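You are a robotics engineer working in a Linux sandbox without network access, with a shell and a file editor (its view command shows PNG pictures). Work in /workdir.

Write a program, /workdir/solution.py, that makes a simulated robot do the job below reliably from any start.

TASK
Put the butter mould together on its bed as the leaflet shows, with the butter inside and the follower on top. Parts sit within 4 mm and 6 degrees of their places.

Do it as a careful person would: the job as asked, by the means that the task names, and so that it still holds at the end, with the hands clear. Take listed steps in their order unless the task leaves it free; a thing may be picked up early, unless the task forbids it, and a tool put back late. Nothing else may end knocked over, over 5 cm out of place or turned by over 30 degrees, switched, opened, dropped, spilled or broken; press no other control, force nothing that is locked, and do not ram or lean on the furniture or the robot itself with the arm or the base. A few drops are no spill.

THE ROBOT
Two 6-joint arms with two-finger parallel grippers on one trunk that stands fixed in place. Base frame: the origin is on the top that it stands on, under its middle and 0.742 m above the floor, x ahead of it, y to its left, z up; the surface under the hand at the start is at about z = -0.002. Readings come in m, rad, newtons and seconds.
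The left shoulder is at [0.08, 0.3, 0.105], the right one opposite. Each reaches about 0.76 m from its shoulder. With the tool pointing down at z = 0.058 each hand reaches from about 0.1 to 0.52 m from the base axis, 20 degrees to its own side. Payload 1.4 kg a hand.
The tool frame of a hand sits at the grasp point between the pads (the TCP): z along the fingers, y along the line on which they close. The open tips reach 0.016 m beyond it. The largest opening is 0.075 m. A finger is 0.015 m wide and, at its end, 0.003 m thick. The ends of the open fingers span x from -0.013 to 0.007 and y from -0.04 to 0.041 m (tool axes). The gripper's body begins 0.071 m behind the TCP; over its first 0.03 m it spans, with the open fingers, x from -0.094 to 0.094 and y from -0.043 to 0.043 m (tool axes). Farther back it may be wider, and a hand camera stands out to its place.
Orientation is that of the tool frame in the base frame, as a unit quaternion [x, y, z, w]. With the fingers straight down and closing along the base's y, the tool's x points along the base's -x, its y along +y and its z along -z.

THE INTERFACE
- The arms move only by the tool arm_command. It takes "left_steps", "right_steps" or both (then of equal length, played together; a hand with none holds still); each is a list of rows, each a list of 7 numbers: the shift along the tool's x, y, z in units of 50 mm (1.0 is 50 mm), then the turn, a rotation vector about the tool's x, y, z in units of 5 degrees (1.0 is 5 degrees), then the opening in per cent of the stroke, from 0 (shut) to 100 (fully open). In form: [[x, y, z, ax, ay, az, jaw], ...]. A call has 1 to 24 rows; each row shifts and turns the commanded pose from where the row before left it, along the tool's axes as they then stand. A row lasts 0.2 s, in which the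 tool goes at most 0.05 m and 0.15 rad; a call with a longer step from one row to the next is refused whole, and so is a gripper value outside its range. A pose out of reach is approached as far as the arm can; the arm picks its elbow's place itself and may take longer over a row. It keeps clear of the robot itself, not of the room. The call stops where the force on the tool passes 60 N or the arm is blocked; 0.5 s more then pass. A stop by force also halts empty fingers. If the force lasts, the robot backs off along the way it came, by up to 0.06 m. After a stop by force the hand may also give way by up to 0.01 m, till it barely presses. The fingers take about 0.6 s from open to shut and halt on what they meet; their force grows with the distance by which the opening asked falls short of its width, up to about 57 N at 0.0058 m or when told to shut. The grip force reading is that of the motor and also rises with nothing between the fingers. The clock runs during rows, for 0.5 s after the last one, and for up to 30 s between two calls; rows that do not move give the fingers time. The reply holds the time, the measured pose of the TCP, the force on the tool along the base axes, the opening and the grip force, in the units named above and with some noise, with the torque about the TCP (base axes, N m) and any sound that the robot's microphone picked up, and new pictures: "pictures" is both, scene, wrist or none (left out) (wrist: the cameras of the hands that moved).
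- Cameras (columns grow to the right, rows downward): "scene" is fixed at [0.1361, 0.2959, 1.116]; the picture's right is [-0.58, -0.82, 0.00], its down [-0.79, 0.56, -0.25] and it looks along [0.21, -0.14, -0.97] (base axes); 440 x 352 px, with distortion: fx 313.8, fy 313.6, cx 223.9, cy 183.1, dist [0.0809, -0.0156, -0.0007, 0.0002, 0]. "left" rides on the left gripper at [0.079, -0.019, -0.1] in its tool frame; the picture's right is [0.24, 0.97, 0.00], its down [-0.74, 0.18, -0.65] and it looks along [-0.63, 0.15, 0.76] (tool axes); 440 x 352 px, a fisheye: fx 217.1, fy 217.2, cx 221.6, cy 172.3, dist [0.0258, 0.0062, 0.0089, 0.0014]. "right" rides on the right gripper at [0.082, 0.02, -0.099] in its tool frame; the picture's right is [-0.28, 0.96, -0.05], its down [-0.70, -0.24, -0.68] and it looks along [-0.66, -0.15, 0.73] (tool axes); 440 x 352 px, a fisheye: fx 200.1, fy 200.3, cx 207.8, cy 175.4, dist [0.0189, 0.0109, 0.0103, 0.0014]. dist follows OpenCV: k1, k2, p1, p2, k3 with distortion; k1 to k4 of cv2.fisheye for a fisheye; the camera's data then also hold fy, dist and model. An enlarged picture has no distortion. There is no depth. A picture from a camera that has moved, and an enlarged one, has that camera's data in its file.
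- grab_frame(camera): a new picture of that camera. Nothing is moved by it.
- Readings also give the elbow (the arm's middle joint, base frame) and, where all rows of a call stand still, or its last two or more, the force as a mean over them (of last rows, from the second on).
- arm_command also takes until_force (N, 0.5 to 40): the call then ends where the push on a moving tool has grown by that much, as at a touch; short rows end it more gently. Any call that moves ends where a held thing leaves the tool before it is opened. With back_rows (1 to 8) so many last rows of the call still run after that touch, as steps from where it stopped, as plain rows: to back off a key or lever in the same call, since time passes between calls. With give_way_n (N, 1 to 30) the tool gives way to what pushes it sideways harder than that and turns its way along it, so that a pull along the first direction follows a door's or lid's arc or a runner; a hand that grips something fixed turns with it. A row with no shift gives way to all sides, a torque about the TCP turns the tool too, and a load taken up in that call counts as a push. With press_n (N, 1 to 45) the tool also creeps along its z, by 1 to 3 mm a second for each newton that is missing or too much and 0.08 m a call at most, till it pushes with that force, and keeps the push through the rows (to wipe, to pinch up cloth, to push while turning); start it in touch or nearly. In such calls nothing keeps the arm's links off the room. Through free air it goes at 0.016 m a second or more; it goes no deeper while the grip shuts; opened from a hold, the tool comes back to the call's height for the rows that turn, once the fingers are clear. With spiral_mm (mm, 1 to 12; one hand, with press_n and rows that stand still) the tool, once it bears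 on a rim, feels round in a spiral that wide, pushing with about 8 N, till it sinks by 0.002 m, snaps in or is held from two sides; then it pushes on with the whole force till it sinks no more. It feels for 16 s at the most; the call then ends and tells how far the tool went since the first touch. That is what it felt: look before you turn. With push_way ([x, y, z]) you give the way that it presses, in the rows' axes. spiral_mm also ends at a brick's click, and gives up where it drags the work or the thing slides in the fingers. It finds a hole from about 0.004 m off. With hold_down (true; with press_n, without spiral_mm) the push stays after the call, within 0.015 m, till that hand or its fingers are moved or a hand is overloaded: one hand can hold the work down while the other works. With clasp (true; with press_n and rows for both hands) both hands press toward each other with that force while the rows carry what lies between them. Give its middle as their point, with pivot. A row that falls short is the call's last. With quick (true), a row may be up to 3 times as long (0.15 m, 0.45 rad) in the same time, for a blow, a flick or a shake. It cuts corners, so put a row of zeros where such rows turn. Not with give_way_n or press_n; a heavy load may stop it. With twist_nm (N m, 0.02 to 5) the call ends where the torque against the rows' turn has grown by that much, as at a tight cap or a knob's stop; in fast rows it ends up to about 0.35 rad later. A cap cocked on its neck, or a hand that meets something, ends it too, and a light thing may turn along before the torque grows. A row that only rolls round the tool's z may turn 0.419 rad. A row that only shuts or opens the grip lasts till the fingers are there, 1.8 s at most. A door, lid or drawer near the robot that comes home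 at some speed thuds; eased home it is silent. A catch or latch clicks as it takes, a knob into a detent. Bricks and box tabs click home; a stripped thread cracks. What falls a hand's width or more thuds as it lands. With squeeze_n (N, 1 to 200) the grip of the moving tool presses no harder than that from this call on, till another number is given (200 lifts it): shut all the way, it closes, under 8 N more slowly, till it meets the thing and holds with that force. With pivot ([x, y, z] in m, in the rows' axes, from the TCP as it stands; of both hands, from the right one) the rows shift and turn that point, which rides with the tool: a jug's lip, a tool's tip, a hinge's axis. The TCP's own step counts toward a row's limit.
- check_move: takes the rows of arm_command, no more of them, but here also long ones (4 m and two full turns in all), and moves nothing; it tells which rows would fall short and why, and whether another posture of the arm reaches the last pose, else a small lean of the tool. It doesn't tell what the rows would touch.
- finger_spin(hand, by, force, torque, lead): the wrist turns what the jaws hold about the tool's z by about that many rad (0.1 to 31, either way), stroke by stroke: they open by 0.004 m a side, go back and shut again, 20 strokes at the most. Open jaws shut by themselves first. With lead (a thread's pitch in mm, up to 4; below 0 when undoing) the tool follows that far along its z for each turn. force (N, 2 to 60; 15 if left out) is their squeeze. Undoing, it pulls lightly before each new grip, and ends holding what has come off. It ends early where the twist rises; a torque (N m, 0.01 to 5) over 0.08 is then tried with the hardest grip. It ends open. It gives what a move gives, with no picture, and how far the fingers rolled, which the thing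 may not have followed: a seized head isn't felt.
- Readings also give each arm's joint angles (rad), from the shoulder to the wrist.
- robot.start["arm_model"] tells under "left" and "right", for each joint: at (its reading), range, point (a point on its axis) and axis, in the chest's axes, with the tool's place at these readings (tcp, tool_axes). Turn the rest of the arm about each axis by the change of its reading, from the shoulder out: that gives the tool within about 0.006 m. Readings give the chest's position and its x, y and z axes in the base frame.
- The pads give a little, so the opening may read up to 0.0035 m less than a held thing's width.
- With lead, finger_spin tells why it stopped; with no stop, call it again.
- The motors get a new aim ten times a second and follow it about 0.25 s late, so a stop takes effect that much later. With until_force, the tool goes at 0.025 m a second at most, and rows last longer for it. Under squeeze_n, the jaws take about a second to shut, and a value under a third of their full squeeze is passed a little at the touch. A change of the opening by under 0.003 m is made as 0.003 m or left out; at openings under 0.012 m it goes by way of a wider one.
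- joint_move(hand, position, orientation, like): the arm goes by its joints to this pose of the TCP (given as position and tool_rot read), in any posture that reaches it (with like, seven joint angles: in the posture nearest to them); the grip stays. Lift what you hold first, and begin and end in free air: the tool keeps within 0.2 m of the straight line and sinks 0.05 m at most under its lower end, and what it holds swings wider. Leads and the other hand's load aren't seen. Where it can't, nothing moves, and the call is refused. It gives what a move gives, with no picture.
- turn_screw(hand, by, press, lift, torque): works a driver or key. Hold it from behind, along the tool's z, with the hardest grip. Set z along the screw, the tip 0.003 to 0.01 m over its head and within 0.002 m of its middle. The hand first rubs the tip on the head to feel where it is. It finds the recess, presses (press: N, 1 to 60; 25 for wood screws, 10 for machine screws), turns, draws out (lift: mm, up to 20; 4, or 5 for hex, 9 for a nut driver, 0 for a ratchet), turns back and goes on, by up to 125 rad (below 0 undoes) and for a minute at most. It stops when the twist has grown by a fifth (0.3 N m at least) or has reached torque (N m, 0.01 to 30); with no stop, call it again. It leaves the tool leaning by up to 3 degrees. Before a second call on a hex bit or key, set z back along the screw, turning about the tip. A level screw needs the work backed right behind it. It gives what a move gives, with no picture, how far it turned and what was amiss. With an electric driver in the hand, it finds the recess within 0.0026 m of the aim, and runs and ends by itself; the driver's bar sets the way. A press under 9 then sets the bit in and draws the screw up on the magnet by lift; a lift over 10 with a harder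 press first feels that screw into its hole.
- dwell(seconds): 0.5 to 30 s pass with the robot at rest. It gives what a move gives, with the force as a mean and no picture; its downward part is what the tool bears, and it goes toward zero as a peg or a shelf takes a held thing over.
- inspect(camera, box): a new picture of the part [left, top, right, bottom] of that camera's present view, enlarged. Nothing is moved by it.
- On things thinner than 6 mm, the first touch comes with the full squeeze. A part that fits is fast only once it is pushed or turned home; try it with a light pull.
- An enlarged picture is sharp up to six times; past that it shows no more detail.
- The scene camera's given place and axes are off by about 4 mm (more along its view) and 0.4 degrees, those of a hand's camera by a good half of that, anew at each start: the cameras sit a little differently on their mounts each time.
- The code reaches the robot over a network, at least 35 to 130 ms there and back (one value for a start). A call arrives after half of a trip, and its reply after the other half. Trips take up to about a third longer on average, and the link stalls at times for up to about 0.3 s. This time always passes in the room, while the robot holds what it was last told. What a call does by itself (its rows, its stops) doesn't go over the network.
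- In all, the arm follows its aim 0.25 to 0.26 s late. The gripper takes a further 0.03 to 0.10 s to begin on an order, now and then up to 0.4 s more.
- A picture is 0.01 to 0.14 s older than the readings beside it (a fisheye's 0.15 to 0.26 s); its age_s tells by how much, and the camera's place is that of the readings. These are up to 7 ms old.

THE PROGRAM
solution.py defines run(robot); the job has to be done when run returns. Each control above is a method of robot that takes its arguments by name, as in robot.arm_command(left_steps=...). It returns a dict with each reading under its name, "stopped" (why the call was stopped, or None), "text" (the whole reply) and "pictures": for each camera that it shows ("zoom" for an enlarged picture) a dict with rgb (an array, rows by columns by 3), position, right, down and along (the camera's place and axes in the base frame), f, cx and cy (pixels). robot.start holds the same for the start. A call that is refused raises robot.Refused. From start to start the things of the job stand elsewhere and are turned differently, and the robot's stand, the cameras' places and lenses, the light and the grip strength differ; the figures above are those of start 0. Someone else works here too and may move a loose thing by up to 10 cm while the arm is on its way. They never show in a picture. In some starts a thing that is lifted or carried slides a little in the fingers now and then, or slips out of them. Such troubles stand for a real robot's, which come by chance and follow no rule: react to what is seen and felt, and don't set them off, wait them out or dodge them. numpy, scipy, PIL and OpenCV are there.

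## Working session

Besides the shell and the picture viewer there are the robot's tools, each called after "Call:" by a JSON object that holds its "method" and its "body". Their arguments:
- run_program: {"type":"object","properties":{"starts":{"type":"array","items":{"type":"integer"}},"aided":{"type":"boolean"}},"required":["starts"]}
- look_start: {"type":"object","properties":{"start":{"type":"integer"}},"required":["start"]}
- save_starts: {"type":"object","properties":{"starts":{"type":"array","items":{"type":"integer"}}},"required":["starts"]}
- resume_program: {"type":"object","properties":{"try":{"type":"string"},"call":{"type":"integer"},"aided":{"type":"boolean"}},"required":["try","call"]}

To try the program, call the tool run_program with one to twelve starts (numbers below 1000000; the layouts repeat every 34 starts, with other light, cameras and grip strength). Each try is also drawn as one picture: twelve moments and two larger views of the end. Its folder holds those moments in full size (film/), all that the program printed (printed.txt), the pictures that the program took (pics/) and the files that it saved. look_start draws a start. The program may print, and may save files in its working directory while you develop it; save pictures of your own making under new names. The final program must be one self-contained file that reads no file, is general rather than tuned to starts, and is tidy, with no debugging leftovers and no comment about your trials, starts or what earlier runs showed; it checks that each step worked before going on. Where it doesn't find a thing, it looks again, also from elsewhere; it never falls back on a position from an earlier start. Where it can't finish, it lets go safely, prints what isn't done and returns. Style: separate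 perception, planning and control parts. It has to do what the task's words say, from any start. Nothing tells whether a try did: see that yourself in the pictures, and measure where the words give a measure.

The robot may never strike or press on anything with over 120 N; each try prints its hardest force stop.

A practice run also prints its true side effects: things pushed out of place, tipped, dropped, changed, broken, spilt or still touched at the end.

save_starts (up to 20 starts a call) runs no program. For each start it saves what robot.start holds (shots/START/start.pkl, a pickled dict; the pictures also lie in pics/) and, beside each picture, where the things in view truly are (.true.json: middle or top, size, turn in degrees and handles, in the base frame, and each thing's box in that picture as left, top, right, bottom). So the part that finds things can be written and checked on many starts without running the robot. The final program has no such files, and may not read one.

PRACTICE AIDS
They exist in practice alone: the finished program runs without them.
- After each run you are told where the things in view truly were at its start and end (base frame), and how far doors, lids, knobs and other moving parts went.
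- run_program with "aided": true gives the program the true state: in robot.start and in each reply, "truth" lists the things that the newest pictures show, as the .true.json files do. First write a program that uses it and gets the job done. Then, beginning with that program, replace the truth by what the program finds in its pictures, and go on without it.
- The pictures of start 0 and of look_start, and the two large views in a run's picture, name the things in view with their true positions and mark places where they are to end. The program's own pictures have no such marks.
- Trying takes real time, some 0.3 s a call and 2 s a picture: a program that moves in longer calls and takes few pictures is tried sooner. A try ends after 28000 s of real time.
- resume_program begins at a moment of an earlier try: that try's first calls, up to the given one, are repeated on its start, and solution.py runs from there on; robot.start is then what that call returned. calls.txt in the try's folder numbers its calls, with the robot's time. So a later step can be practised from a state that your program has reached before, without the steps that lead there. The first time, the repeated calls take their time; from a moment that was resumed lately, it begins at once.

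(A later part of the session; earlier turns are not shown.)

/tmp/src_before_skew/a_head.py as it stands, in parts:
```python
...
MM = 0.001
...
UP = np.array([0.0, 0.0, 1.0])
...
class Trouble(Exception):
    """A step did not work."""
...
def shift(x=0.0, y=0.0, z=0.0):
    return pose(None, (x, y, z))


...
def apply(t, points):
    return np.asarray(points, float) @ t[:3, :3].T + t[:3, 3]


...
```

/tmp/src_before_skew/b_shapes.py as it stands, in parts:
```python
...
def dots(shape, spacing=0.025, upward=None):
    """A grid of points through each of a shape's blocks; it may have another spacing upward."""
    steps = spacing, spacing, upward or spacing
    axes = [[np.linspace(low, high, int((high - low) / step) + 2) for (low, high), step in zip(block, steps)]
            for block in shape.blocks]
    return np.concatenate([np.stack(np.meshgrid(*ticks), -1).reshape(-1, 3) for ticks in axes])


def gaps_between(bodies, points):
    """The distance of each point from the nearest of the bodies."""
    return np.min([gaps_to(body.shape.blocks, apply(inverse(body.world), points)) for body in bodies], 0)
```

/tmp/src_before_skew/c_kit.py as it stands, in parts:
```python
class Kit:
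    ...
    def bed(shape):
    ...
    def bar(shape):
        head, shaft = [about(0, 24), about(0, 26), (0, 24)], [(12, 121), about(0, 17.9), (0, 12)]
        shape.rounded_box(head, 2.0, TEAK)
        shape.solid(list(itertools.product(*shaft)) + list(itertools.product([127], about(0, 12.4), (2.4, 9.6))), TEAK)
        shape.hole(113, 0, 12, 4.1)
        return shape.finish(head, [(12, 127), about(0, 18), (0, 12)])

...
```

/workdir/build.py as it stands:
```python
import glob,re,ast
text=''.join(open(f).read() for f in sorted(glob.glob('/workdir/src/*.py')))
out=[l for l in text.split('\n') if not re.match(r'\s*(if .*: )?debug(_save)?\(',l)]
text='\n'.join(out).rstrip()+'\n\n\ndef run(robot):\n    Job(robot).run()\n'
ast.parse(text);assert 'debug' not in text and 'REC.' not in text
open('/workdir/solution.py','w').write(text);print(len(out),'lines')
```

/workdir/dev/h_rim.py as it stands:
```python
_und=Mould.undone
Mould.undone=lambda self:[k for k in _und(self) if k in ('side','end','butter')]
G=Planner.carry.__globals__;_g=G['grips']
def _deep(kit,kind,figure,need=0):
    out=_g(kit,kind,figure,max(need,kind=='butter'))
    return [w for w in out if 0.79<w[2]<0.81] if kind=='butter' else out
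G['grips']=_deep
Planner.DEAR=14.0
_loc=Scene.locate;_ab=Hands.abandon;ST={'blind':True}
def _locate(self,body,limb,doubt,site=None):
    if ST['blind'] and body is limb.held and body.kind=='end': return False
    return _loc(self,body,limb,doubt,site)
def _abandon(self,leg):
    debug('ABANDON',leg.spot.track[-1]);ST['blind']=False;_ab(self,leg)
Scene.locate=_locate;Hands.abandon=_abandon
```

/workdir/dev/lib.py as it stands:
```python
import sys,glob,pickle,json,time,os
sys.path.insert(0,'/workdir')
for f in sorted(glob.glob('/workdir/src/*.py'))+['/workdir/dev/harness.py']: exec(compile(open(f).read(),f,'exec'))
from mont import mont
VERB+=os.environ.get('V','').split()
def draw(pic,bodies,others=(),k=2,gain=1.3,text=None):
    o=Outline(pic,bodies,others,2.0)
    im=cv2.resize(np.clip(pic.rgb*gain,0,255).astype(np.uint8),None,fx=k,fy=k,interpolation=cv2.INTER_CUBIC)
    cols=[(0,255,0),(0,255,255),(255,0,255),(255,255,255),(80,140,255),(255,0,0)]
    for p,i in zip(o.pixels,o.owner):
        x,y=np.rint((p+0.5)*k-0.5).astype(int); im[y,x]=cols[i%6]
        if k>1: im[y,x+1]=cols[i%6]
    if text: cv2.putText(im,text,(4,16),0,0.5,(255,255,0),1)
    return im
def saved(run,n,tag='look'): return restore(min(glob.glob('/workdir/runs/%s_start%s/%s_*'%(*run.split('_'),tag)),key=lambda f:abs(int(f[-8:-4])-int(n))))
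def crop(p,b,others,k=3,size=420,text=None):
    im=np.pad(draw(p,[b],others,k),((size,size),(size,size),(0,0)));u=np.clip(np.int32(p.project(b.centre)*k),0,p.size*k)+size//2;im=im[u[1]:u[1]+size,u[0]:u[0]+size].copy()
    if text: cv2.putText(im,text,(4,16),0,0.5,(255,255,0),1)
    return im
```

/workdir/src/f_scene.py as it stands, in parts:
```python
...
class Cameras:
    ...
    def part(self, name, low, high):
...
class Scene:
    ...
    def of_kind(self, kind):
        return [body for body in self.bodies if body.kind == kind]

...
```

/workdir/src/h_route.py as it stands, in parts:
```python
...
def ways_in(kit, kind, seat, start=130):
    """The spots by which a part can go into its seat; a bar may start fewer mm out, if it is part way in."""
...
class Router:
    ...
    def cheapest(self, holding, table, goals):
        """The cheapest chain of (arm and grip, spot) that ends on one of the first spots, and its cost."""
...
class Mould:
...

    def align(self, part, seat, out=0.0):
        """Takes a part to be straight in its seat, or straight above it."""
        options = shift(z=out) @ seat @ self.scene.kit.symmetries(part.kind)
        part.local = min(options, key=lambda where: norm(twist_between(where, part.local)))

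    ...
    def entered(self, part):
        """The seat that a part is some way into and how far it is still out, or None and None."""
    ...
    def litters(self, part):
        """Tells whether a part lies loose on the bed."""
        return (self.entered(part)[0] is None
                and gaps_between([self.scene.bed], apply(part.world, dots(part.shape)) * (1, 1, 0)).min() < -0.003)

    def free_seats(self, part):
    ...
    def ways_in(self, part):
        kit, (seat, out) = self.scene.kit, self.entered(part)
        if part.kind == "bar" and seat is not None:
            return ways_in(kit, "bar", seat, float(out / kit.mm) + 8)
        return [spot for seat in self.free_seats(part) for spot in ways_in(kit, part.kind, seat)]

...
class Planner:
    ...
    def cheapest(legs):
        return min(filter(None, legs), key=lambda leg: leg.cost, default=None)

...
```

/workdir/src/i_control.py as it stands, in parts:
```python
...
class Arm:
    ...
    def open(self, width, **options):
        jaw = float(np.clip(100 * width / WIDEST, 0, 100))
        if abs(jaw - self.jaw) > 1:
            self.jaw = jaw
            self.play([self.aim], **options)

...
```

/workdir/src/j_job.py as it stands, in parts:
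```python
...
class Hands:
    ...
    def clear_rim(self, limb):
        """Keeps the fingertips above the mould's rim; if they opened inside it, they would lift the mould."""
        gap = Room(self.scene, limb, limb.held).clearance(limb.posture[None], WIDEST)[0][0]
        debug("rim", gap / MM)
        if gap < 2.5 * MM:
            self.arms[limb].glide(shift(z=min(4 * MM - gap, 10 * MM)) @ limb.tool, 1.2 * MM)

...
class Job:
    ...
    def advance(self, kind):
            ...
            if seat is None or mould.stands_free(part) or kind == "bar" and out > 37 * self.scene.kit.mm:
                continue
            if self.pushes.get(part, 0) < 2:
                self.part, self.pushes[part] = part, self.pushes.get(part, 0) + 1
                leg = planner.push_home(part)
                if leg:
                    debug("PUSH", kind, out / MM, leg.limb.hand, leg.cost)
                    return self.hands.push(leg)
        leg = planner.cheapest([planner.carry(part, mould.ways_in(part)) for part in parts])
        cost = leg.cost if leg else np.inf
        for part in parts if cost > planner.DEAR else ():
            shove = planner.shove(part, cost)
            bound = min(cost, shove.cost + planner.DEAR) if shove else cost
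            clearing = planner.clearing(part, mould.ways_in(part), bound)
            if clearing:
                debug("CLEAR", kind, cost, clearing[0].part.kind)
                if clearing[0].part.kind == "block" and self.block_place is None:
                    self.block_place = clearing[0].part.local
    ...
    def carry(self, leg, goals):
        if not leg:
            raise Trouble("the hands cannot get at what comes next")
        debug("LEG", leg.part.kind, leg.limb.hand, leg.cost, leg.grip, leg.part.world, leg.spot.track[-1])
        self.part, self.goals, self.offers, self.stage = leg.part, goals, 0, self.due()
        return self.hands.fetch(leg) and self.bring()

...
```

```bash
cd /workdir; ls runs | tail -3; grep -n "TROUBLE\|ABANDON\|LOST\|found\| rim \|placed\|released\|face\|LEG\|SOUND\|FAIL\|END\|TIME" runs/087_start670/log.txt | cut -c1-190; grep -n -A14 "ABANDON" runs/087_start670/log.txt | cut -c1-170; grep -n -A6 " rim " runs/087_start670/log.txt | cut -c1-170
```

```text
085_start668
085_start676
087_start670
10:43 43 found holder 1.26
12:43 44 found leaflet [1.01] 1.03
14:43 49 found butter 2.01
16:43 51 found follower 1.83
18:43 56 found block 1.41
20:43 60 found bar 2.16
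22:43 63 found bar 2.01
24:43 67 found pin 0.88
26:43 71 found pin 0.68
30:43 72 LEG side right 2.51 <1.0 -2.7 68.6 -170.0 -0.0 -0.0> <571.6 -260.5 -0.6 0.1 -0.0 -82.4> <296.4 -222.9 8.5 0.0 0.0 -79.6>
40:49 103 face [284.48 184.51]
49:57 111 face [469.52 319.49]
60:66 123 face [579.76 379.69]
110:102 177 face [669.32 454.78]
111:102 177 placed side True [-0.75 0.47 0.44] 0.78
117:108 185 face [876.88 652.28]
118:108 185 released side [[[-0.45 0.38 0.05] 0.55]]
120:108 186 LEG side right 7.04 <1.0 -5.1 66.7 -161.0 -0.0 -0.0> <620.3 -254.4 -0.7 -0.1 0.1 -82.5> <200.0 50.0 -4.9 0.0 0.0 -30.0>
130:115 198 face [202.81 109.69]
138:121 204 face [352.16 210.16]
151:132 218 face [418.19 250.89]
198:166 277 face [692.51 470.84]
199:166 277 placed side True [-0.51 0.14 -0.04] 0.18
205:172 285 face [1002.76 736.70]
206:172 285 released side [[[-0.49 0.52 -0.01] 0.06]]
209:172 285 LEG end right 0.71 <-3.7 0.0 46.4 0.0 160.0 0.0> <520.1 -321.4 -0.9 0.4 -0.1 -82.2> <321.7 -162.2 17.1 0.0 0.0 10.4>
230:189 307 TROUBLE the end is not where it was
243:196 324 TROUBLE the end is not where it was
256:203 338 TROUBLE the end is not where it was
269:210 352 TROUBLE the end is not where it was
282:217 370 TROUBLE the end is not where it was
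292:222 380 TROUBLE the end is not where it was
305:229 392 TROUBLE the end is not where it was
312:233 397 ABANDON <500.0 -430.0 -4.9 0.0 0.0 -30.0>
328:242 415 LOST end <500.9 -431.2 0.2 -0.1 -0.4 -30.1>
332:244 417 LEG end right 2.36 <2.4 -0.0 46.9 -179.3 0.0 15.7> <506.5 -216.7 -0.9 -0.3 0.1 -82.2> <321.7 -162.2 17.1 -0.0 -0.0 -169.6>
413:304 507 placed end True [1.62 0.98 -0.08] 0.62
419:309 513 released end [[[-1.21 -1.24 -0.00] 0.65]]
430:340 545 found end 2.73
438:340 545 LEG end right 0.62 <2.8 -0.0 45.7 0.0 150.0 -0.0> <502.5 -433.8 -5.0 0.5 -0.4 -30.1> <341.6 -271.4 17.1 0.0 0.0 10.4>
518:398 634 placed end True [0.09 -1.44 -0.06] 1.75
524:403 640 released end [[[0.49 -1.33 0.06] 1.97]]
527:403 641 LEG butter right 10.64 <-3.7 0.0 34.0 0.0 160.0 0.0> <375.3 158.2 0.3 1.2 -2.7 59.8> <331.6 -216.4 50.6 0.0 0.0 100.4>
590:480 748 placed butter True [-0.48 -0.54 -0.25] 1.88
591:480 748 rim -8.28
599:487 758 released butter [[[0.79 0.90 0.08] 1.82]]
612:497 774 END <331.6 -216.4 16.1 0.0 0.0 -79.6> 0.96 sid 0.3/0.4 sid 0.8/0.2 end 0.9/0.8 but 1.2/1.8 end 0.9/0.4
613:497 774 TIME real 774 wait 642 sim 555
312:233 397 ABANDON <500.0 -430.0 -4.9 0.0 0.0 -30.0>
313-233 397 travel right [-0.28 0.57 1.26 0.97 0.08 0.23]
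314-235 407 swept right 27 [0.06 -0.85 -4.07 0.16 -0.09 -0.10]
315-236 408 steer [0.24 -0.00 -0.62 0.04 0.03 -0.00] [0.08 -0.00 -0.22 0.01 0.01 -0.00]
316-236 408 ease 1 7 [0.24 -0.00 -0.62 0.04 0.03 -0.00] [0.08 -0.00 -0.22 0.01 0.01 -0.00] [0.60 0.80 -0.30]
317-237 409 steer [0.88 -0.41 1.36 0.05 -0.05 -0.00] [0.51 -0.19 0.43 0.04 -0.01 -0.00]
318-237 409 ease 2 7 [0.88 -0.41 1.36 0.05 -0.05 -0.00] [0.51 -0.19 0.43 0.04 -0.01 -0.00] [0.30 -0.80 0.20]
319-238 410 steer [1.42 0.39 -0.06 0.07 -0.01 0.10] [1.11 -0.03 0.41 0.06 -0.02 0.04]
320-238 410 ease 3 7 [1.42 0.39 -0.06 0.07 -0.01 0.10] [1.11 -0.03 0.41 0.06 -0.02 0.04] [1.30 0.30 0.10]
321-239 411 steer [1.06 -0.31 2.02 -0.13 -0.52 -0.04] [1.81 -0.23 1.74 -0.02 -0.36 0.02]
322-239 411 ease 4 7 [1.06 -0.31 2.02 -0.13 -0.52 -0.04] [1.81 -0.23 1.74 -0.02 -0.36 0.02] [-0.20 0.60 -0.10]
323-240 412 steer [-0.90 0.59 -1.40 0.07 0.21 0.10] [1.36 0.06 1.04 0.01 -0.26 0.07]
324-240 412 ease 5 7 [-0.90 0.59 -1.40 0.07 0.21 0.10] [1.36 0.06 1.04 0.01 -0.26 0.07] [0.20 0.50 -0.20]
325-241 414 steer [-1.25 0.48 -7.01 0.19 0.45 -0.02] [0.10 0.54 -5.97 0.20 0.19 0.05]
326-241 414 ease 6 7 [-1.25 0.48 -7.01 0.19 0.45 -0.02] [0.10 0.54 -5.97 0.20 0.19 0.05] [0.40 0.10 6.90]
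591:480 748 rim -8.28
592-481 752 steer [0.28 -0.43 -0.14 -0.06 0.09 -0.01] [-0.08 -0.12 -0.05 0.01 0.06 0.00]
593-481 752 glide [0.28 -0.43 -0.14 -0.06 0.09 -0.01] [-0.08 -0.12 -0.05 0.01 0.06 0.00] [0.10 0.20 -3.40]
594-483 754 steer [0.86 -0.61 0.54 -0.06 0.05 -0.01] [0.22 -0.33 0.14 -0.02 0.08 -0.00]
595-483 754 glide [0.86 -0.61 0.54 -0.06 0.05 -0.01] [0.22 -0.33 0.14 -0.02 0.08 -0.00] [-0.70 -1.00 -0.40]
596-487 757 aim [0.56 [-0.53 0.06 -0.84 -0.05 0.06 -0.10]]
597-487 758 marks bed:0.49/1248 sid:0.61/979 sid:0.59/966 end:0.61/275 end:0.54/260 bar:0.58/246 hol:0.73/151
```

```bash
cd /workdir && python - <<'EOF'
def sub(f,a,b):
    s=open(f).read();assert s.count(a)==1,(f,a,s.count(a));open(f,'w').write(s.replace(a,b))
sub('src/j_job.py','min(4 * MM - gap, 10 * MM)','min(4 * MM - gap, 13 * MM)')
sub('src/j_job.py','''        leg = planner.cheapest([planner.carry(part, mould.ways_in(part)) for part in parts])
''','''        if any(map(mould.tied_in, parts)):
            self.part = next(filter(mould.tied_in, parts))
            raise Trouble("a side is out of place, but a bar ties it in")
        leg = planner.cheapest([planner.carry(part, mould.ways_in(part)) for part in parts])
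''')
sub('src/h_route.py','''    def align(self, part, seat, out=0.0):
''','''    def tied_in(self, part):
        """Tells whether a part is a side on the bed through which a bar runs."""
        depths = (gaps_between([part], apply(bar.world, dots(bar.shape))).min() for bar in self.scene.of_kind("bar"))
        return part.kind == "side" and self.litters(part) and min(depths, default=0) < -3 * MM

    def align(self, part, seat, out=0.0):
''')
EOF
grep -n -A8 "^def dots" src/*.py
cat > /tmp/t.py <<'EOF'
exec(open('/workdir/dev/lib.py').read())
job=saved('085_668',912,'ck');S=job.scene;M=job.mould
print([M.tied_in(p) for p in S.of_kind('side')])
for p in S.bodies:
    if p.kind in('side','bar','pin','end'): p.local=shift(*(S.bed.local[:3,1]*0.012+UP*0.008))@p.local
print([M.tied_in(p) for p in S.of_kind('side')],[[gaps_between([p], apply(bar.world, dots(bar.shape))).min()/MM for bar in S.of_kind('bar')] for p in S.of_kind('side')])
EOF
python /tmp/t.py
```

```text
src/b_shapes.py:228:def dots(shape, spacing=0.025, upward=None):
src/b_shapes.py-229-    """A grid of points through each of a shape's blocks; it may have another spacing upward."""
src/b_shapes.py-230-    steps = spacing, spacing, upward or spacing
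src/b_shapes.py-231-    axes = [[np.linspace(low, high, int((high - low) / step) + 2) for (low, high), step in zip(block, steps)]
src/b_shapes.py-232-            for block in shape.blocks]
src/b_shapes.py-233-    return np.concatenate([np.stack(np.meshgrid(*ticks), -1).reshape(-1, 3) for ticks in axes])
src/b_shapes.py-234-
src/b_shapes.py-235-
src/b_shapes.py-236-def gaps_between(bodies, points):
[False, False]
[np.False_, np.False_] [[np.float64(0.28309371907485337), np.float64(0.21822640044477648)], [np.float64(1.5052130914829376), np.float64(1.4052788176560915)]]
```

```bash
cd /workdir && python - <<'EOF'
def sub(f,a,b):
    s=open(f).read();assert s.count(a)==1,(f,a,s.count(a));open(f,'w').write(s.replace(a,b))
sub('src/h_route.py','''        depths = (gaps_between([part], apply(bar.world, dots(bar.shape))).min() for bar in self.scene.of_kind("bar"))
        return part.kind == "side" and self.litters(part) and min(depths, default=0) < -3 * MM
''','''        bars = (apply(bar.world, dots(bar.shape, 0.005)) for bar in self.scene.of_kind("bar"))
        return (part.kind == "side" and self.litters(part)
                and any(gaps_between([part], points).min() < -3 * MM for points in bars))
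''')
EOF
python /tmp/t.py && python build.py && python dev/flake.py && cp solution.py final_088.py.txt && grep -n "debug\|REC\b" solution.py | head; awk 'length>120' solution.py | head -3; rm -rf runs/083*/pics runs/087*/pics runs/085*/pics
```

```text
[False, False]
[np.False_, np.False_] [[np.float64(0.28309371907485337), np.float64(0.21822640044477648)], [np.float64(1.5052130914829376), np.float64(1.4052788176560915)]]
3334 lines
unused attrs set()
unused defs {'pin', 'follower'}
unused globals set()
```

```bash
cd /workdir && python - <<'EOF'
def sub(f,a,b):
    s=open(f).read();assert s.count(a)==1,(f,a,s.count(a));open(f,'w').write(s.replace(a,b))
sub('src/h_route.py','''        return (self.entered(part)[0] is None
                and gaps_between([self.scene.bed], apply(part.world, dots(part.shape)) * (1, 1, 0)).min() < -0.003)
''','''        shadow = apply(part.world, dots(part.shape)) * (1, 1, 0) + self.scene.bed.centre * UP
        return self.entered(part)[0] is None and gaps_between([self.scene.bed], shadow).min() < -0.003
''')
EOF
python /tmp/t.py && python build.py && python dev/flake.py && cp solution.py final_088.py.txt; grep -n "litters" src/*.py
```

```text
[False, False]
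[True, True] [[np.float64(0.28309371907485337), np.float64(0.21822640044477648)], [np.float64(1.5052130914829376), np.float64(1.4052788176560915)]]
3334 lines
unused attrs set()
unused defs {'follower', 'pin'}
unused globals set()
src/h_route.py:397:        return (part.kind == "side" and self.litters(part)
src/h_route.py:425:    def litters(self, part):
src/j_job.py:417:        parts = [part for part in self.waiting(kind) if mould.litters(part) and planner.whim < 3] or self.waiting(kind)
```

Call:
{"method": "run_program", "body": {"starts": [702,703,704,705,706,707,708,709,710,711]}}

```text
start 702: the program ran to its end; ended at 1042 s after 974 calls; force stops 0; side effects: none; picture: runs/088_start702/film.png
truly, at the start (base frame, m): long mould side middle [0.512, 0.133, 0.032], turned -124.0 degrees; short mould end middle [0.492, 0.21, 0.028], turned 59.0 degrees; tie bar middle [0.178, 0.351, 0.007], turned 146.0 degrees; brass pin middle [0.256, -0.032, 0.002], turned 163.0 degrees; long mould side middle [0.552, 0.107, 0.032], turned -124.0 degrees; short mould end middle [0.433, 0.123, 0.028], turned 56.0 degrees; tie bar middle [0.135, -0.017, 0.007], turned 121.0 degrees; brass pin middle [0.394, 0.009, 0.002], turned -103.0 degrees; butter pat middle [0.596, 0.427, 0.026], turned 90.0 degrees; knobbed follower middle [0.494, 0.523, 0.021], turned -141.0 degrees; buttermilk jug middle [0.337, -0.412, 0.101], turned 29.0 degrees
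truly, at the end (base frame, m): long mould side middle [0.333, 0.283, 0.041], turned -130.0 degrees; short mould end middle [0.397, 0.302, 0.045], turned -40.0 degrees; tie bar middle [0.309, 0.201, 0.049], turned -129.0 degrees; brass pin middle [0.452, 0.286, 0.036], turned 134.0 degrees; long mould side middle [0.387, 0.237, 0.041], turned 50.0 degrees; short mould end middle [0.325, 0.218, 0.045], turned -40.0 degrees; tie bar middle [0.411, 0.32, 0.049], turned -129.0 degrees; brass pin middle [0.35, 0.166, 0.036], turned 42.0 degrees; knobbed follower middle [0.36, 0.261, 0.086], turned -130.0 degrees; buttermilk jug middle [0.337, -0.412, 0.101], turned 29.0 degrees; marble slab middle [0.579, 0.364, 0.0], turned -140.0 degrees; pin holder middle [0.187, 0.161, 0.011], turned -162.0 degrees; board holder middle [0.507, 0.136, 0.004], turned -124.0 degrees
The mould is put together.

start 703: the program ran to its end; ended at 1143 s after 1046 calls; force stops 0; side effects: none; picture: runs/088_start703/film.png
truly, at the start (base frame, m): 
truly, at the end (base frame, m): 
The mould is put together.

start 704: the program ran to its end; ended at 1143 s after 1008 calls; force stops 0; side effects: none; picture: runs/088_start704/film.png
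truly, at the start (base frame, m): long mould side middle [0.572, -0.258, 0.035], turned -83.0 degrees; short mould end middle [0.508, -0.214, 0.031], turned 97.0 degrees; tie bar middle [0.184, -0.17, 0.011], turned 97.0 degrees; brass pin middle [0.173, -0.424, 0.006], turned -161.0 degrees; long mould side middle [0.618, -0.252, 0.035], turned -83.0 degrees; short mould end middle [0.521, -0.316, 0.031], turned 97.0 degrees; tie bar middle [0.527, -0.521, 0.011], turned 142.0 degrees; brass pin middle [0.38, -0.422, 0.006], turned 30.0 degrees; butter pat middle [0.381, 0.151, 0.021], turned 60.0 degrees; knobbed follower middle [0.151, -0.056, 0.024], turned -119.0 degrees; pin holder middle [0.293, -0.434, 0.015], turned -79.0 degrees; butter mould leaflet middle [0.589, 0.181, 0.136], turned -87.0 degrees; marble slab middle [0.365, 0.01, 0.004], turned -96.0 degrees
truly, at the end (base frame, m): long mould side middle [0.303, -0.22, 0.044], turned -80.0 degrees; short mould end middle [0.328, -0.162, 0.047], turned 10.0 degrees; tie bar middle [0.351, -0.29, 0.052], turned -80.0 degrees; brass pin middle [0.402, -0.282, 0.039], turned -92.0 degrees; long mould side middle [0.371, -0.208, 0.044], turned 100.0 degrees; short mould end middle [0.347, -0.268, 0.047], turned -170.0 degrees; tie bar middle [0.323, -0.139, 0.052], turned -80.0 degrees; brass pin middle [0.374, -0.131, 0.039], turned 45.0 degrees; butter pat middle [0.336, -0.215, 0.042], turned 101.0 degrees; knobbed follower middle [0.336, -0.215, 0.088], turned 100.0 degrees; pin holder middle [0.293, -0.434, 0.015], turned -79.0 degrees; board holder middle [0.56, -0.26, 0.008], turned -82.0 degrees; marble slab middle [0.365, 0.01, 0.004], turned -96.0 degrees; butter mould leaflet middle [0.589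, 0.181, 0.136], turned -87.0 degrees
The mould is put together.

start 705: the program ran to its end; ended at 1005 s after 905 calls; force stops 0; side effects: none; picture: runs/088_start705/film.png
truly, at the start (base frame, m): long mould side middle [0.456, 0.035, 0.035], turned -116.0 degrees; short mould end middle [0.426, 0.108, 0.031], turned 64.0 degrees; tie bar middle [0.283, -0.215, 0.01], turned 168.0 degrees; brass pin middle [0.265, -0.015, 0.005], turned 18.0 degrees; long mould side middle [0.499, 0.015, 0.035], turned -116.0 degrees; short mould end middle [0.38, 0.013, 0.031], turned 62.0 degrees; tie bar middle [0.182, -0.117, 0.01], turned 98.0 degrees; brass pin middle [0.139, 0.051, 0.005], turned -103.0 degrees; butter pat middle [0.499, 0.297, 0.028], turned -18.0 degrees; knobbed follower middle [0.247, 0.438, 0.024], turned 114.0 degrees; marble slab middle [0.452, 0.282, 0.002], turned -121.0 degrees; buttermilk jug middle [0.343, -0.508, 0.103], turned 119.0 degrees; board holder middle [0.451, 0.038, 0.007], turned -116.0 degrees; butter mould leaflet middle [0.778, 0.26, 0.128], turned -115.0 degrees; pin holder middle [0.165, 0.009, 0.014], turned -152.0 degrees
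truly, at the end (base frame, m): long mould side middle [0.245, 0.178, 0.043], turned -123.0 degrees; short mould end middle [0.244, 0.112, 0.047], turned 147.0 degrees; tie bar middle [0.315, 0.225, 0.052], turned -123.0 degrees; brass pin middle [0.276, 0.064, 0.039], turned -152.0 degrees; long mould side middle [0.304, 0.14, 0.043], turned 57.0 degrees; short mould end middle [0.305, 0.205, 0.047], turned 147.0 degrees; tie bar middle [0.231, 0.093, 0.052], turned -123.0 degrees; brass pin middle [0.361, 0.196, 0.039], turned 23.0 degrees; butter pat middle [0.275, 0.159, 0.041], turned -123.0 degrees; knobbed follower middle [0.274, 0.159, 0.089], turned 57.0 degrees; buttermilk jug middle [0.343, -0.508, 0.103], turned 119.0 degrees; marble slab middle [0.452, 0.282, 0.002], turned -121.0 degrees; pin holder middle [0.165, 0.009, 0.014], turned -152.0 degrees; board holder middle [0.451, 0.037, 0.007], turned -116.0 degrees
The mould is put together.

start 706: the program ran to its end; ended at 1069 s after 938 calls; force stops 0; side effects: none; picture: runs/088_start706/film.png
truly, at the start (base frame, m): long mould side middle [0.477, 0.156, 0.04], turned -121.0 degrees; short mould end middle [0.452, 0.239, 0.035], turned 58.0 degrees; tie bar middle [0.266, 0.053, 0.012], turned 44.0 degrees; brass pin middle [0.154, 0.336, 0.007], turned -85.0 degrees; long mould side middle [0.522, 0.128, 0.04], turned -122.0 degrees; short mould end middle [0.391, 0.14, 0.035], turned 58.0 degrees; tie bar middle [0.2, -0.08, 0.012], turned 146.0 degrees; brass pin middle [0.042, 0.128, 0.007], turned -95.0 degrees; butter pat middle [0.565, 0.351, 0.03], turned 67.0 degrees; knobbed follower middle [0.313, 0.481, 0.027], turned 166.0 degrees; buttermilk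 jug middle [0.257, -0.461, 0.105], turned 120.0 degrees; pin holder middle [0.135, 0.14, 0.016], turned -90.0 degrees; board holder middle [0.472, 0.159, 0.009], turned -122.0 degrees; marble slab middle [0.589, 0.415, 0.004], turned -175.0 degrees
truly, at the end (base frame, m): long mould side middle [0.283, 0.285, 0.049], turned -128.0 degrees; short mould end middle [0.351, 0.309, 0.053], turned -38.0 degrees; tie bar middle [0.26, 0.193, 0.059], turned -127.0 degrees; brass pin middle [0.413, 0.293, 0.044], turned -48.0 degrees; long mould side middle [0.345, 0.237, 0.049], turned 52.0 degrees; short mould end middle [0.276, 0.212, 0.053], turned -38.0 degrees; tie bar middle [0.366, 0.329, 0.059], turned -128.0 degrees; brass pin middle [0.307, 0.157, 0.044], turned -156.0 degrees; knobbed follower middle [0.315, 0.261, 0.099], turned 52.0 degrees; buttermilk jug middle [0.257, -0.461, 0.105], turned 120.0 degrees; marble slab middle [0.589, 0.416, 0.004], turned -175.0 degrees; board holder middle [0.472, 0.159, 0.009], turned -122.0 degrees; pin holder middle [0.135, 0.14, 0.016], turned -90.0 degrees
The mould is put together.

start 707: the program ran to its end; ended at 1263 s after 1147 calls; force stops 0; side effects: none; picture: runs/088_start707/film.png
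truly, at the start (base frame, m): long mould side middle [0.49, -0.025, 0.039], turned -146.0 degrees; short mould end middle [0.501, 0.063, 0.035], turned 34.0 degrees; tie bar middle [0.263, -0.062, 0.011], turned 45.0 degrees; brass pin middle [0.346, -0.168, 0.006], turned 128.0 degrees; long mould side middle [0.52, -0.069, 0.039], turned -146.0 degrees; short mould end middle [0.403, -0.003, 0.035], turned 34.0 degrees; tie bar middle [0.026, -0.104, 0.011], turned -31.0 degrees; brass pin middle [0.13, 0.16, 0.006], turned 108.0 degrees; butter pat middle [0.575, 0.182, 0.03], turned -19.0 degrees; knobbed follower middle [0.286, 0.316, 0.027], turned 111.0 degrees; marble slab middle [0.588, 0.208, 0.002], turned -123.0 degrees; buttermilk jug middle [0.151, -0.475, 0.103], turned 108.0 degrees; board holder middle [0.486, -0.02, 0.008], turned -146.0 degrees; pin holder middle [0.111, 0.066, 0.016], turned -116.0 degrees
truly, at the end (base frame, m): long mould side middle [0.31, 0.176, 0.049], turned -136.0 degrees; short mould end middle [0.292, 0.104, 0.053], turned -46.0 degrees; tie bar middle [0.273, 0.088, 0.058], turned -136.0 degrees; brass pin middle [0.443, 0.166, 0.043], turned -145.0 degrees; long mould side middle [0.365, 0.12, 0.049], turned 44.0 degrees; short mould end middle [0.382, 0.191, 0.053], turned -46.0 degrees; tie bar middle [0.401, 0.209, 0.058], turned -135.0 degrees; brass pin middle [0.315, 0.045, 0.043], turned 89.0 degrees; knobbed follower middle [0.337, 0.149, 0.1], turned -136.0 degrees; buttermilk jug middle [0.151, -0.475, 0.103], turned 108.0 degrees; board holder middle [0.486, -0.02, 0.008], turned -146.0 degrees
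The mould is put together.

start 708: the program ran to its end; ended at 972 s after 901 calls; force stops 0; side effects: none; picture: runs/088_start708/film.png
truly, at the start (base frame, m): long mould side middle [0.448, 0.009, 0.027], turned -147.0 degrees; short mould end middle [0.46, 0.086, 0.023], turned 33.0 degrees; tie bar middle [0.153, -0.051, 0.003], turned 14.0 degrees; brass pin middle [0.254, -0.086, -0.002], turned 119.0 degrees; long mould side middle [0.473, -0.03, 0.027], turned -147.0 degrees; short mould end middle [0.373, 0.03, 0.023], turned 33.0 degrees; tie bar middle [0.512, -0.18, 0.003], turned 160.0 degrees; brass pin middle [0.216, 0.192, -0.002], turned -23.0 degrees; butter pat middle [0.287, 0.305, 0.013], turned -160.0 degrees; knobbed follower middle [0.523, 0.295, 0.016], turned 48.0 degrees; marble slab middle [0.612, 0.228, -0.004], turned -134.0 degrees; board holder middle [0.445, 0.014, 0.0], turned -147.0 degrees; pin holder middle [0.183, 0.073, 0.012], turned -117.0 degrees; buttermilk jug middle [0.133, -0.479, 0.097], turned 69.0 degrees
truly, at the end (base frame, m): long mould side middle [0.355, 0.182, 0.036], turned -148.0 degrees; short mould end middle [0.419, 0.182, 0.039], turned -58.0 degrees; tie bar middle [0.308, 0.112, 0.044], turned -148.0 degrees; brass pin middle [0.466, 0.15, 0.031], turned -39.0 degrees; long mould side middle [0.392, 0.123, 0.036], turned 32.0 degrees; short mould end middle [0.327, 0.124, 0.039], turned -58.0 degrees; tie bar middle [0.438, 0.195, 0.044], turned -148.0 degrees; brass pin middle [0.335, 0.067, 0.031], turned -147.0 degrees; knobbed follower middle [0.373, 0.153, 0.08], turned 32.0 degrees; buttermilk jug middle [0.133, -0.479, 0.097], turned 69.0 degrees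; board holder middle [0.445, 0.014, 0.0], turned -147.0 degrees; pin holder middle [0.183, 0.073, 0.012], turned -117.0 degrees
The mould is put together.

start 709: the program ran to its end; ended at 1103 s after 1045 calls; force stops 0; side effects: none; picture: runs/088_start709/film.png
truly, at the start (base frame, m): long mould side middle [0.399, -0.127, 0.028], turned -168.0 degrees; short mould end middle [0.436, -0.06, 0.024], turned 12.0 degrees; tie bar middle [0.404, -0.267, 0.004], turned -57.0 degrees; brass pin middle [0.158, -0.002, -0.001], turned 150.0 degrees; long mould side middle [0.408, -0.172, 0.028], turned -168.0 degrees; short mould end middle [0.336, -0.082, 0.024], turned 12.0 degrees; tie bar middle [0.137, -0.219, 0.004], turned -166.0 degrees; brass pin middle [0.226, -0.062, -0.001], turned -95.0 degrees; butter pat middle [0.505, 0.257, 0.014], turned -80.0 degrees; knobbed follower middle [0.341, 0.184, 0.017], turned -172.0 degrees; board holder middle [0.397, -0.122, 0.001], turned -168.0 degrees; marble slab middle [0.588, 0.058, -0.003], turned 148.0 degrees; pin holder middle [0.066, 0.097, 0.013], turned -141.0 degrees; butter mould leaflet middle [0.802, -0.186, 0.129], turned -163.0 degrees
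truly, at the end (base frame, m): long mould side middle [0.336, 0.085, 0.036], turned -169.0 degrees; short mould end middle [0.396, 0.062, 0.04], turned 102.0 degrees; tie bar middle [0.269, 0.037, 0.045], turned -169.0 degrees; brass pin middle [0.43, 0.016, 0.032], turned -130.0 degrees; long mould side middle [0.35, 0.018, 0.036], turned 11.0 degrees; short mould end middle [0.291, 0.041, 0.04], turned 101.0 degrees; tie bar middle [0.418, 0.067, 0.045], turned -167.0 degrees; brass pin middle [0.278, -0.014, 0.032], turned 176.0 degrees; butter pat middle [0.343, 0.05, 0.035], turned 11.0 degrees; knobbed follower middle [0.342, 0.051, 0.081], turned -169.0 degrees; board holder middle [0.397, -0.122, 0.001], turned -168.0 degrees
The mould is put together.

start 710: the program ran to its end; ended at 1454 s after 1203 calls; force stops 0; side effects: none; picture: runs/088_start710/film.png
truly, at the start (base frame, m): long mould side middle [0.292, -0.208, 0.038], turned 171.0 degrees; short mould end middle [0.36, -0.152, 0.033], turned -9.0 degrees; tie bar middle [0.223, 0.159, 0.01], turned -51.0 degrees; brass pin middle [0.448, 0.178, 0.005], turned -155.0 degrees; long mould side middle [0.284, -0.26, 0.038], turned 171.0 degrees; short mould end middle [0.245, -0.134, 0.033], turned -9.0 degrees; tie bar middle [0.064, -0.107, 0.01], turned 178.0 degrees; brass pin middle [0.446, 0.096, 0.005], turned 134.0 degrees; butter pat middle [0.629, -0.17, 0.028], turned 78.0 degrees; knobbed follower middle [0.504, 0.053, 0.026], turned 90.0 degrees; board holder middle [0.293, -0.202, 0.007], turned 171.0 degrees; marble slab middle [0.557, -0.116, 0.002], turned 126.0 degrees; butter mould leaflet middle [0.644, -0.364, 0.133], turned 161.0 degrees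; pin holder middle [0.118, 0.025, 0.045], turned -39.0 degrees
truly, at the end (base frame, m): long mould side middle [0.325, 0.02, 0.047], turned 172.0 degrees; short mould end middle [0.38, -0.029, 0.051], turned 82.0 degrees; tie bar middle [0.234, -0.006, 0.057], turned 172.0 degrees; brass pin middle [0.226, -0.064, 0.042], turned -109.0 degrees; long mould side middle [0.314, -0.058, 0.047], turned -8.0 degrees; short mould end middle [0.259, -0.01, 0.051], turned 82.0 degrees; tie bar middle [0.405, -0.031, 0.057], turned 172.0 degrees; brass pin middle [0.397, -0.089, 0.042], turned 25.0 degrees; butter pat middle [0.321, -0.016, 0.045], turned -9.0 degrees; knobbed follower middle [0.318, -0.02, 0.097], turned 172.0 degrees; board holder middle [0.293, -0.202, 0.007], turned 171.0 degrees; marble slab middle [0.548, -0.105, 0.002], turned 129.0 degrees; butter mould leaflet middle [0.644, -0.364, 0.133], turned 161.0 degrees; pin holder middle [0.118, 0.025, 0.045], turned -39.0 degrees
The mould is put together.

start 711: the program ran to its end; ended at 1539 s after 1404 calls; force stops 0; side effects: bm butter broken; picture: runs/088_start711/film.png
truly, at the start (base frame, m): long mould side middle [0.508, 0.051, 0.032], turned -154.0 degrees; short mould end middle [0.53, 0.128, 0.028], turned 26.0 degrees; tie bar middle [0.265, 0.024, 0.007], turned -143.0 degrees; brass pin middle [0.427, 0.381, 0.002], turned 102.0 degrees; long mould side middle [0.529, 0.007, 0.032], turned -154.0 degrees; short mould end middle [0.434, 0.082, 0.028], turned 26.0 degrees; tie bar middle [0.14, -0.047, 0.007], turned -125.0 degrees; brass pin middle [0.216, 0.293, 0.002], turned 147.0 degrees; butter pat middle [0.354, 0.496, 0.018], turned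 -50.0 degrees; knobbed follower middle [0.649, 0.319, 0.029], turned 85.0 degrees; marble slab middle [0.601, 0.277, -0.001], turned -107.0 degrees; buttermilk jug middle [0.171, -0.421, 0.1], turned 46.0 degrees; board holder middle [0.506, 0.056, 0.004], turned -154.0 degrees; pin holder middle [0.172, 0.128, 0.011], turned -146.0 degrees
truly, at the end (base frame, m): long mould side middle [0.338, 0.225, 0.041], turned -140.0 degrees; short mould end middle [0.318, 0.161, 0.045], turned -50.0 degrees; tie bar middle [0.422, 0.248, 0.05], turned -140.0 degrees; brass pin middle [0.334, 0.104, 0.036], turned 28.0 degrees; long mould side middle [0.385, 0.169, 0.041], turned 40.0 degrees; short mould end middle [0.405, 0.233, 0.045], turned -50.0 degrees; tie bar middle [0.299, 0.146, 0.05], turned -140.0 degrees; brass pin middle [0.457, 0.206, 0.036], turned 52.0 degrees; knobbed follower middle [0.361, 0.198, 0.087], turned 40.0 degrees; buttermilk jug middle [0.171, -0.421, 0.1], turned 46.0 degrees; pin holder middle [0.172, 0.128, 0.011], turned -146.0 degrees; marble slab middle [0.601, 0.277, -0.001], turned -107.0 degrees; board holder middle [0.506, 0.056, 0.004], turned -154.0 degrees
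The mould is put together.
```

```bash
cd /workdir && cmp solution.py final_088.py.txt && cat dev/chk.py dev/endv.py && python dev/chk.py <<'EOF'
702 333 283 41 -130 387 237 41 50 397 302 45 -40 325 218 45 -40 309 201 49 -129 411 320 49 -129 452 286 36 134 350 166 36 42 360 261 86 -130
704 303 -220 44 -80 371 -208 44 100 328 -162 47 10 347 -268 47 -170 351 -290 52 -80 323 -139 52 -80 402 -282 39 -92 374 -131 39 45 336 -215 88 100 336 -215 42 101
705 245 178 43 -123 304 140 43 57 244 112 47 147 305 205 47 147 315 225 52 -123 231 93 52 -123 276 64 39 -152 361 196 39 23 274 159 89 57 275 159 41 -123
706 283 285 49 -128 345 237 49 52 351 309 53 -38 276 212 53 -38 260 193 59 -127 366 329 59 -128 413 293 44 -48 307 157 44 -156 315 261 99 52
707 310 176 49 -136 365 120 49 44 292 104 53 -46 382 191 53 -46 273 88 58 -136 401 209 58 -135 443 166 43 -145 315 45 43 89 337 149 100 -136
708 355 182 36 -148 392 123 36 32 419 182 39 -58 327 124 39 -58 308 112 44 -148 438 195 44 -148 466 150 31 -39 335 67 31 -147 373 153 80 32
709 336 85 36 -169 350 18 36 11 396 62 40 102 291 41 40 101 269 37 45 -169 418 67 45 -167 430 16 32 -130 278 -14 32 176 342 51 81 -169 343 50 35 11
710 325 20 47 172 314 -58 47 -8 380 -29 51 82 259 -10 51 82 234 -6 57 172 405 -31 57 172 226 -64 42 -109 397 -89 42 25 318 -20 97 172 321 -16 45 -9
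711 338 225 41 -140 385 169 41 40 318 161 45 -50 405 233 45 -50 422 248 50 -140 299 146 50 -140 334 104 36 28 457 206 36 52 361 198 87 40
EOF
python dev/endv.py 088
```

```text
# stdin rows: start, then x y z yaw (mm, deg) of side side end end bar bar pin pin follower [butter]
import sys,numpy as np,itertools
M=np.array([(0,-37,25),(0,37,25),(-58,0,29),(58,0,29),(-82,0,33.6),(82,0,33.6),(-82,55,19.6),(82,55,19.6),(0,0,72.5),(0,0,23)])
N='side side end end bar bar pin pin fol butter'.split()
for l in sys.stdin:
    v=l.replace(',',' ').split()
    if not v: continue
    P=np.array(v[1:],float).reshape(-1,4);best=None
    for sw in itertools.product((0,1),repeat=4):
        Q=P[[2*i+(k^s) for i,s in enumerate(sw) for k in (0,1)]+list(range(8,len(P)))]
        m=M[:len(P),0]+1j*M[:len(P),1];q=Q[:,0]+1j*Q[:,1]
        a,b=np.linalg.lstsq(np.c_[m,np.ones(len(m))][:8],q[:8],rcond=None)[0]
        dz=Q[:,2]-abs(a)*M[:len(P),2];dz-=dz[:2].mean();e=np.hypot(abs(q-a*m-b),dz)
        if best is None or e.sum()<best[0].sum(): best=e,(Q[:,3]-np.degrees(np.angle(a))+45)%90-45,dz
    e,y,dz=best;y[6:8]=0
    print(v[0],'worst %.1f mm (%s), %.1f deg; follower height %+.1f'%(e[:9].max(),N[e[:9].argmax()],abs(y).max(),dz[8]),'butter %.1f'%e[9] if len(e)>9 else '')
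import sys,glob,cv2,re,os
sys.path.insert(0,'/workdir');from mont import mont
ims=[];ls=[]
for d in sorted(glob.glob('/workdir/runs/%s_start*'%sys.argv[1])):
    z=sorted(glob.glob(d+'/pics/*_zoom.png'),key=lambda f:int(os.path.basename(f).split('_')[0]))
    im=cv2.imread(z[-2])[...,::-1];k=min(380/im.shape[1],300/im.shape[0]);im=cv2.resize(im,None,fx=k,fy=k,interpolation=cv2.INTER_AREA);cv2.putText(im,d.split('start')[1],(5,22),0,0.7,(0,255,255),2);ims.append(im)
    im=cv2.imread(sorted(glob.glob(d+'/film/*'))[-1])[...,::-1];h,w=im.shape[:2];ls.append(cv2.resize(im[:h//2,:w//2],(380,304),interpolation=cv2.INTER_CUBIC))
mont(ims,4,'/tmp/a.png');mont(ls,4,'/tmp/b.png')
702 worst 1.1 mm (fol), 1.4 deg; follower height -0.5 
704 worst 1.3 mm (fol), 0.8 deg; follower height -0.4 butter 1.3
705 worst 1.7 mm (bar), 0.2 deg; follower height +0.6 butter 1.0
706 worst 1.3 mm (fol), 0.8 deg; follower height -0.1 
707 worst 1.1 mm (bar), 1.3 deg; follower height -0.1 
708 worst 1.0 mm (bar), 0.3 deg; follower height -0.8 
709 worst 1.7 mm (pin), 1.6 deg; follower height +0.7 butter 1.9
710 worst 1.9 mm (fol), 0.6 deg; follower height -0.1 butter 3.3
711 worst 1.2 mm (fol), 0.4 deg; follower height -0.4 
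```

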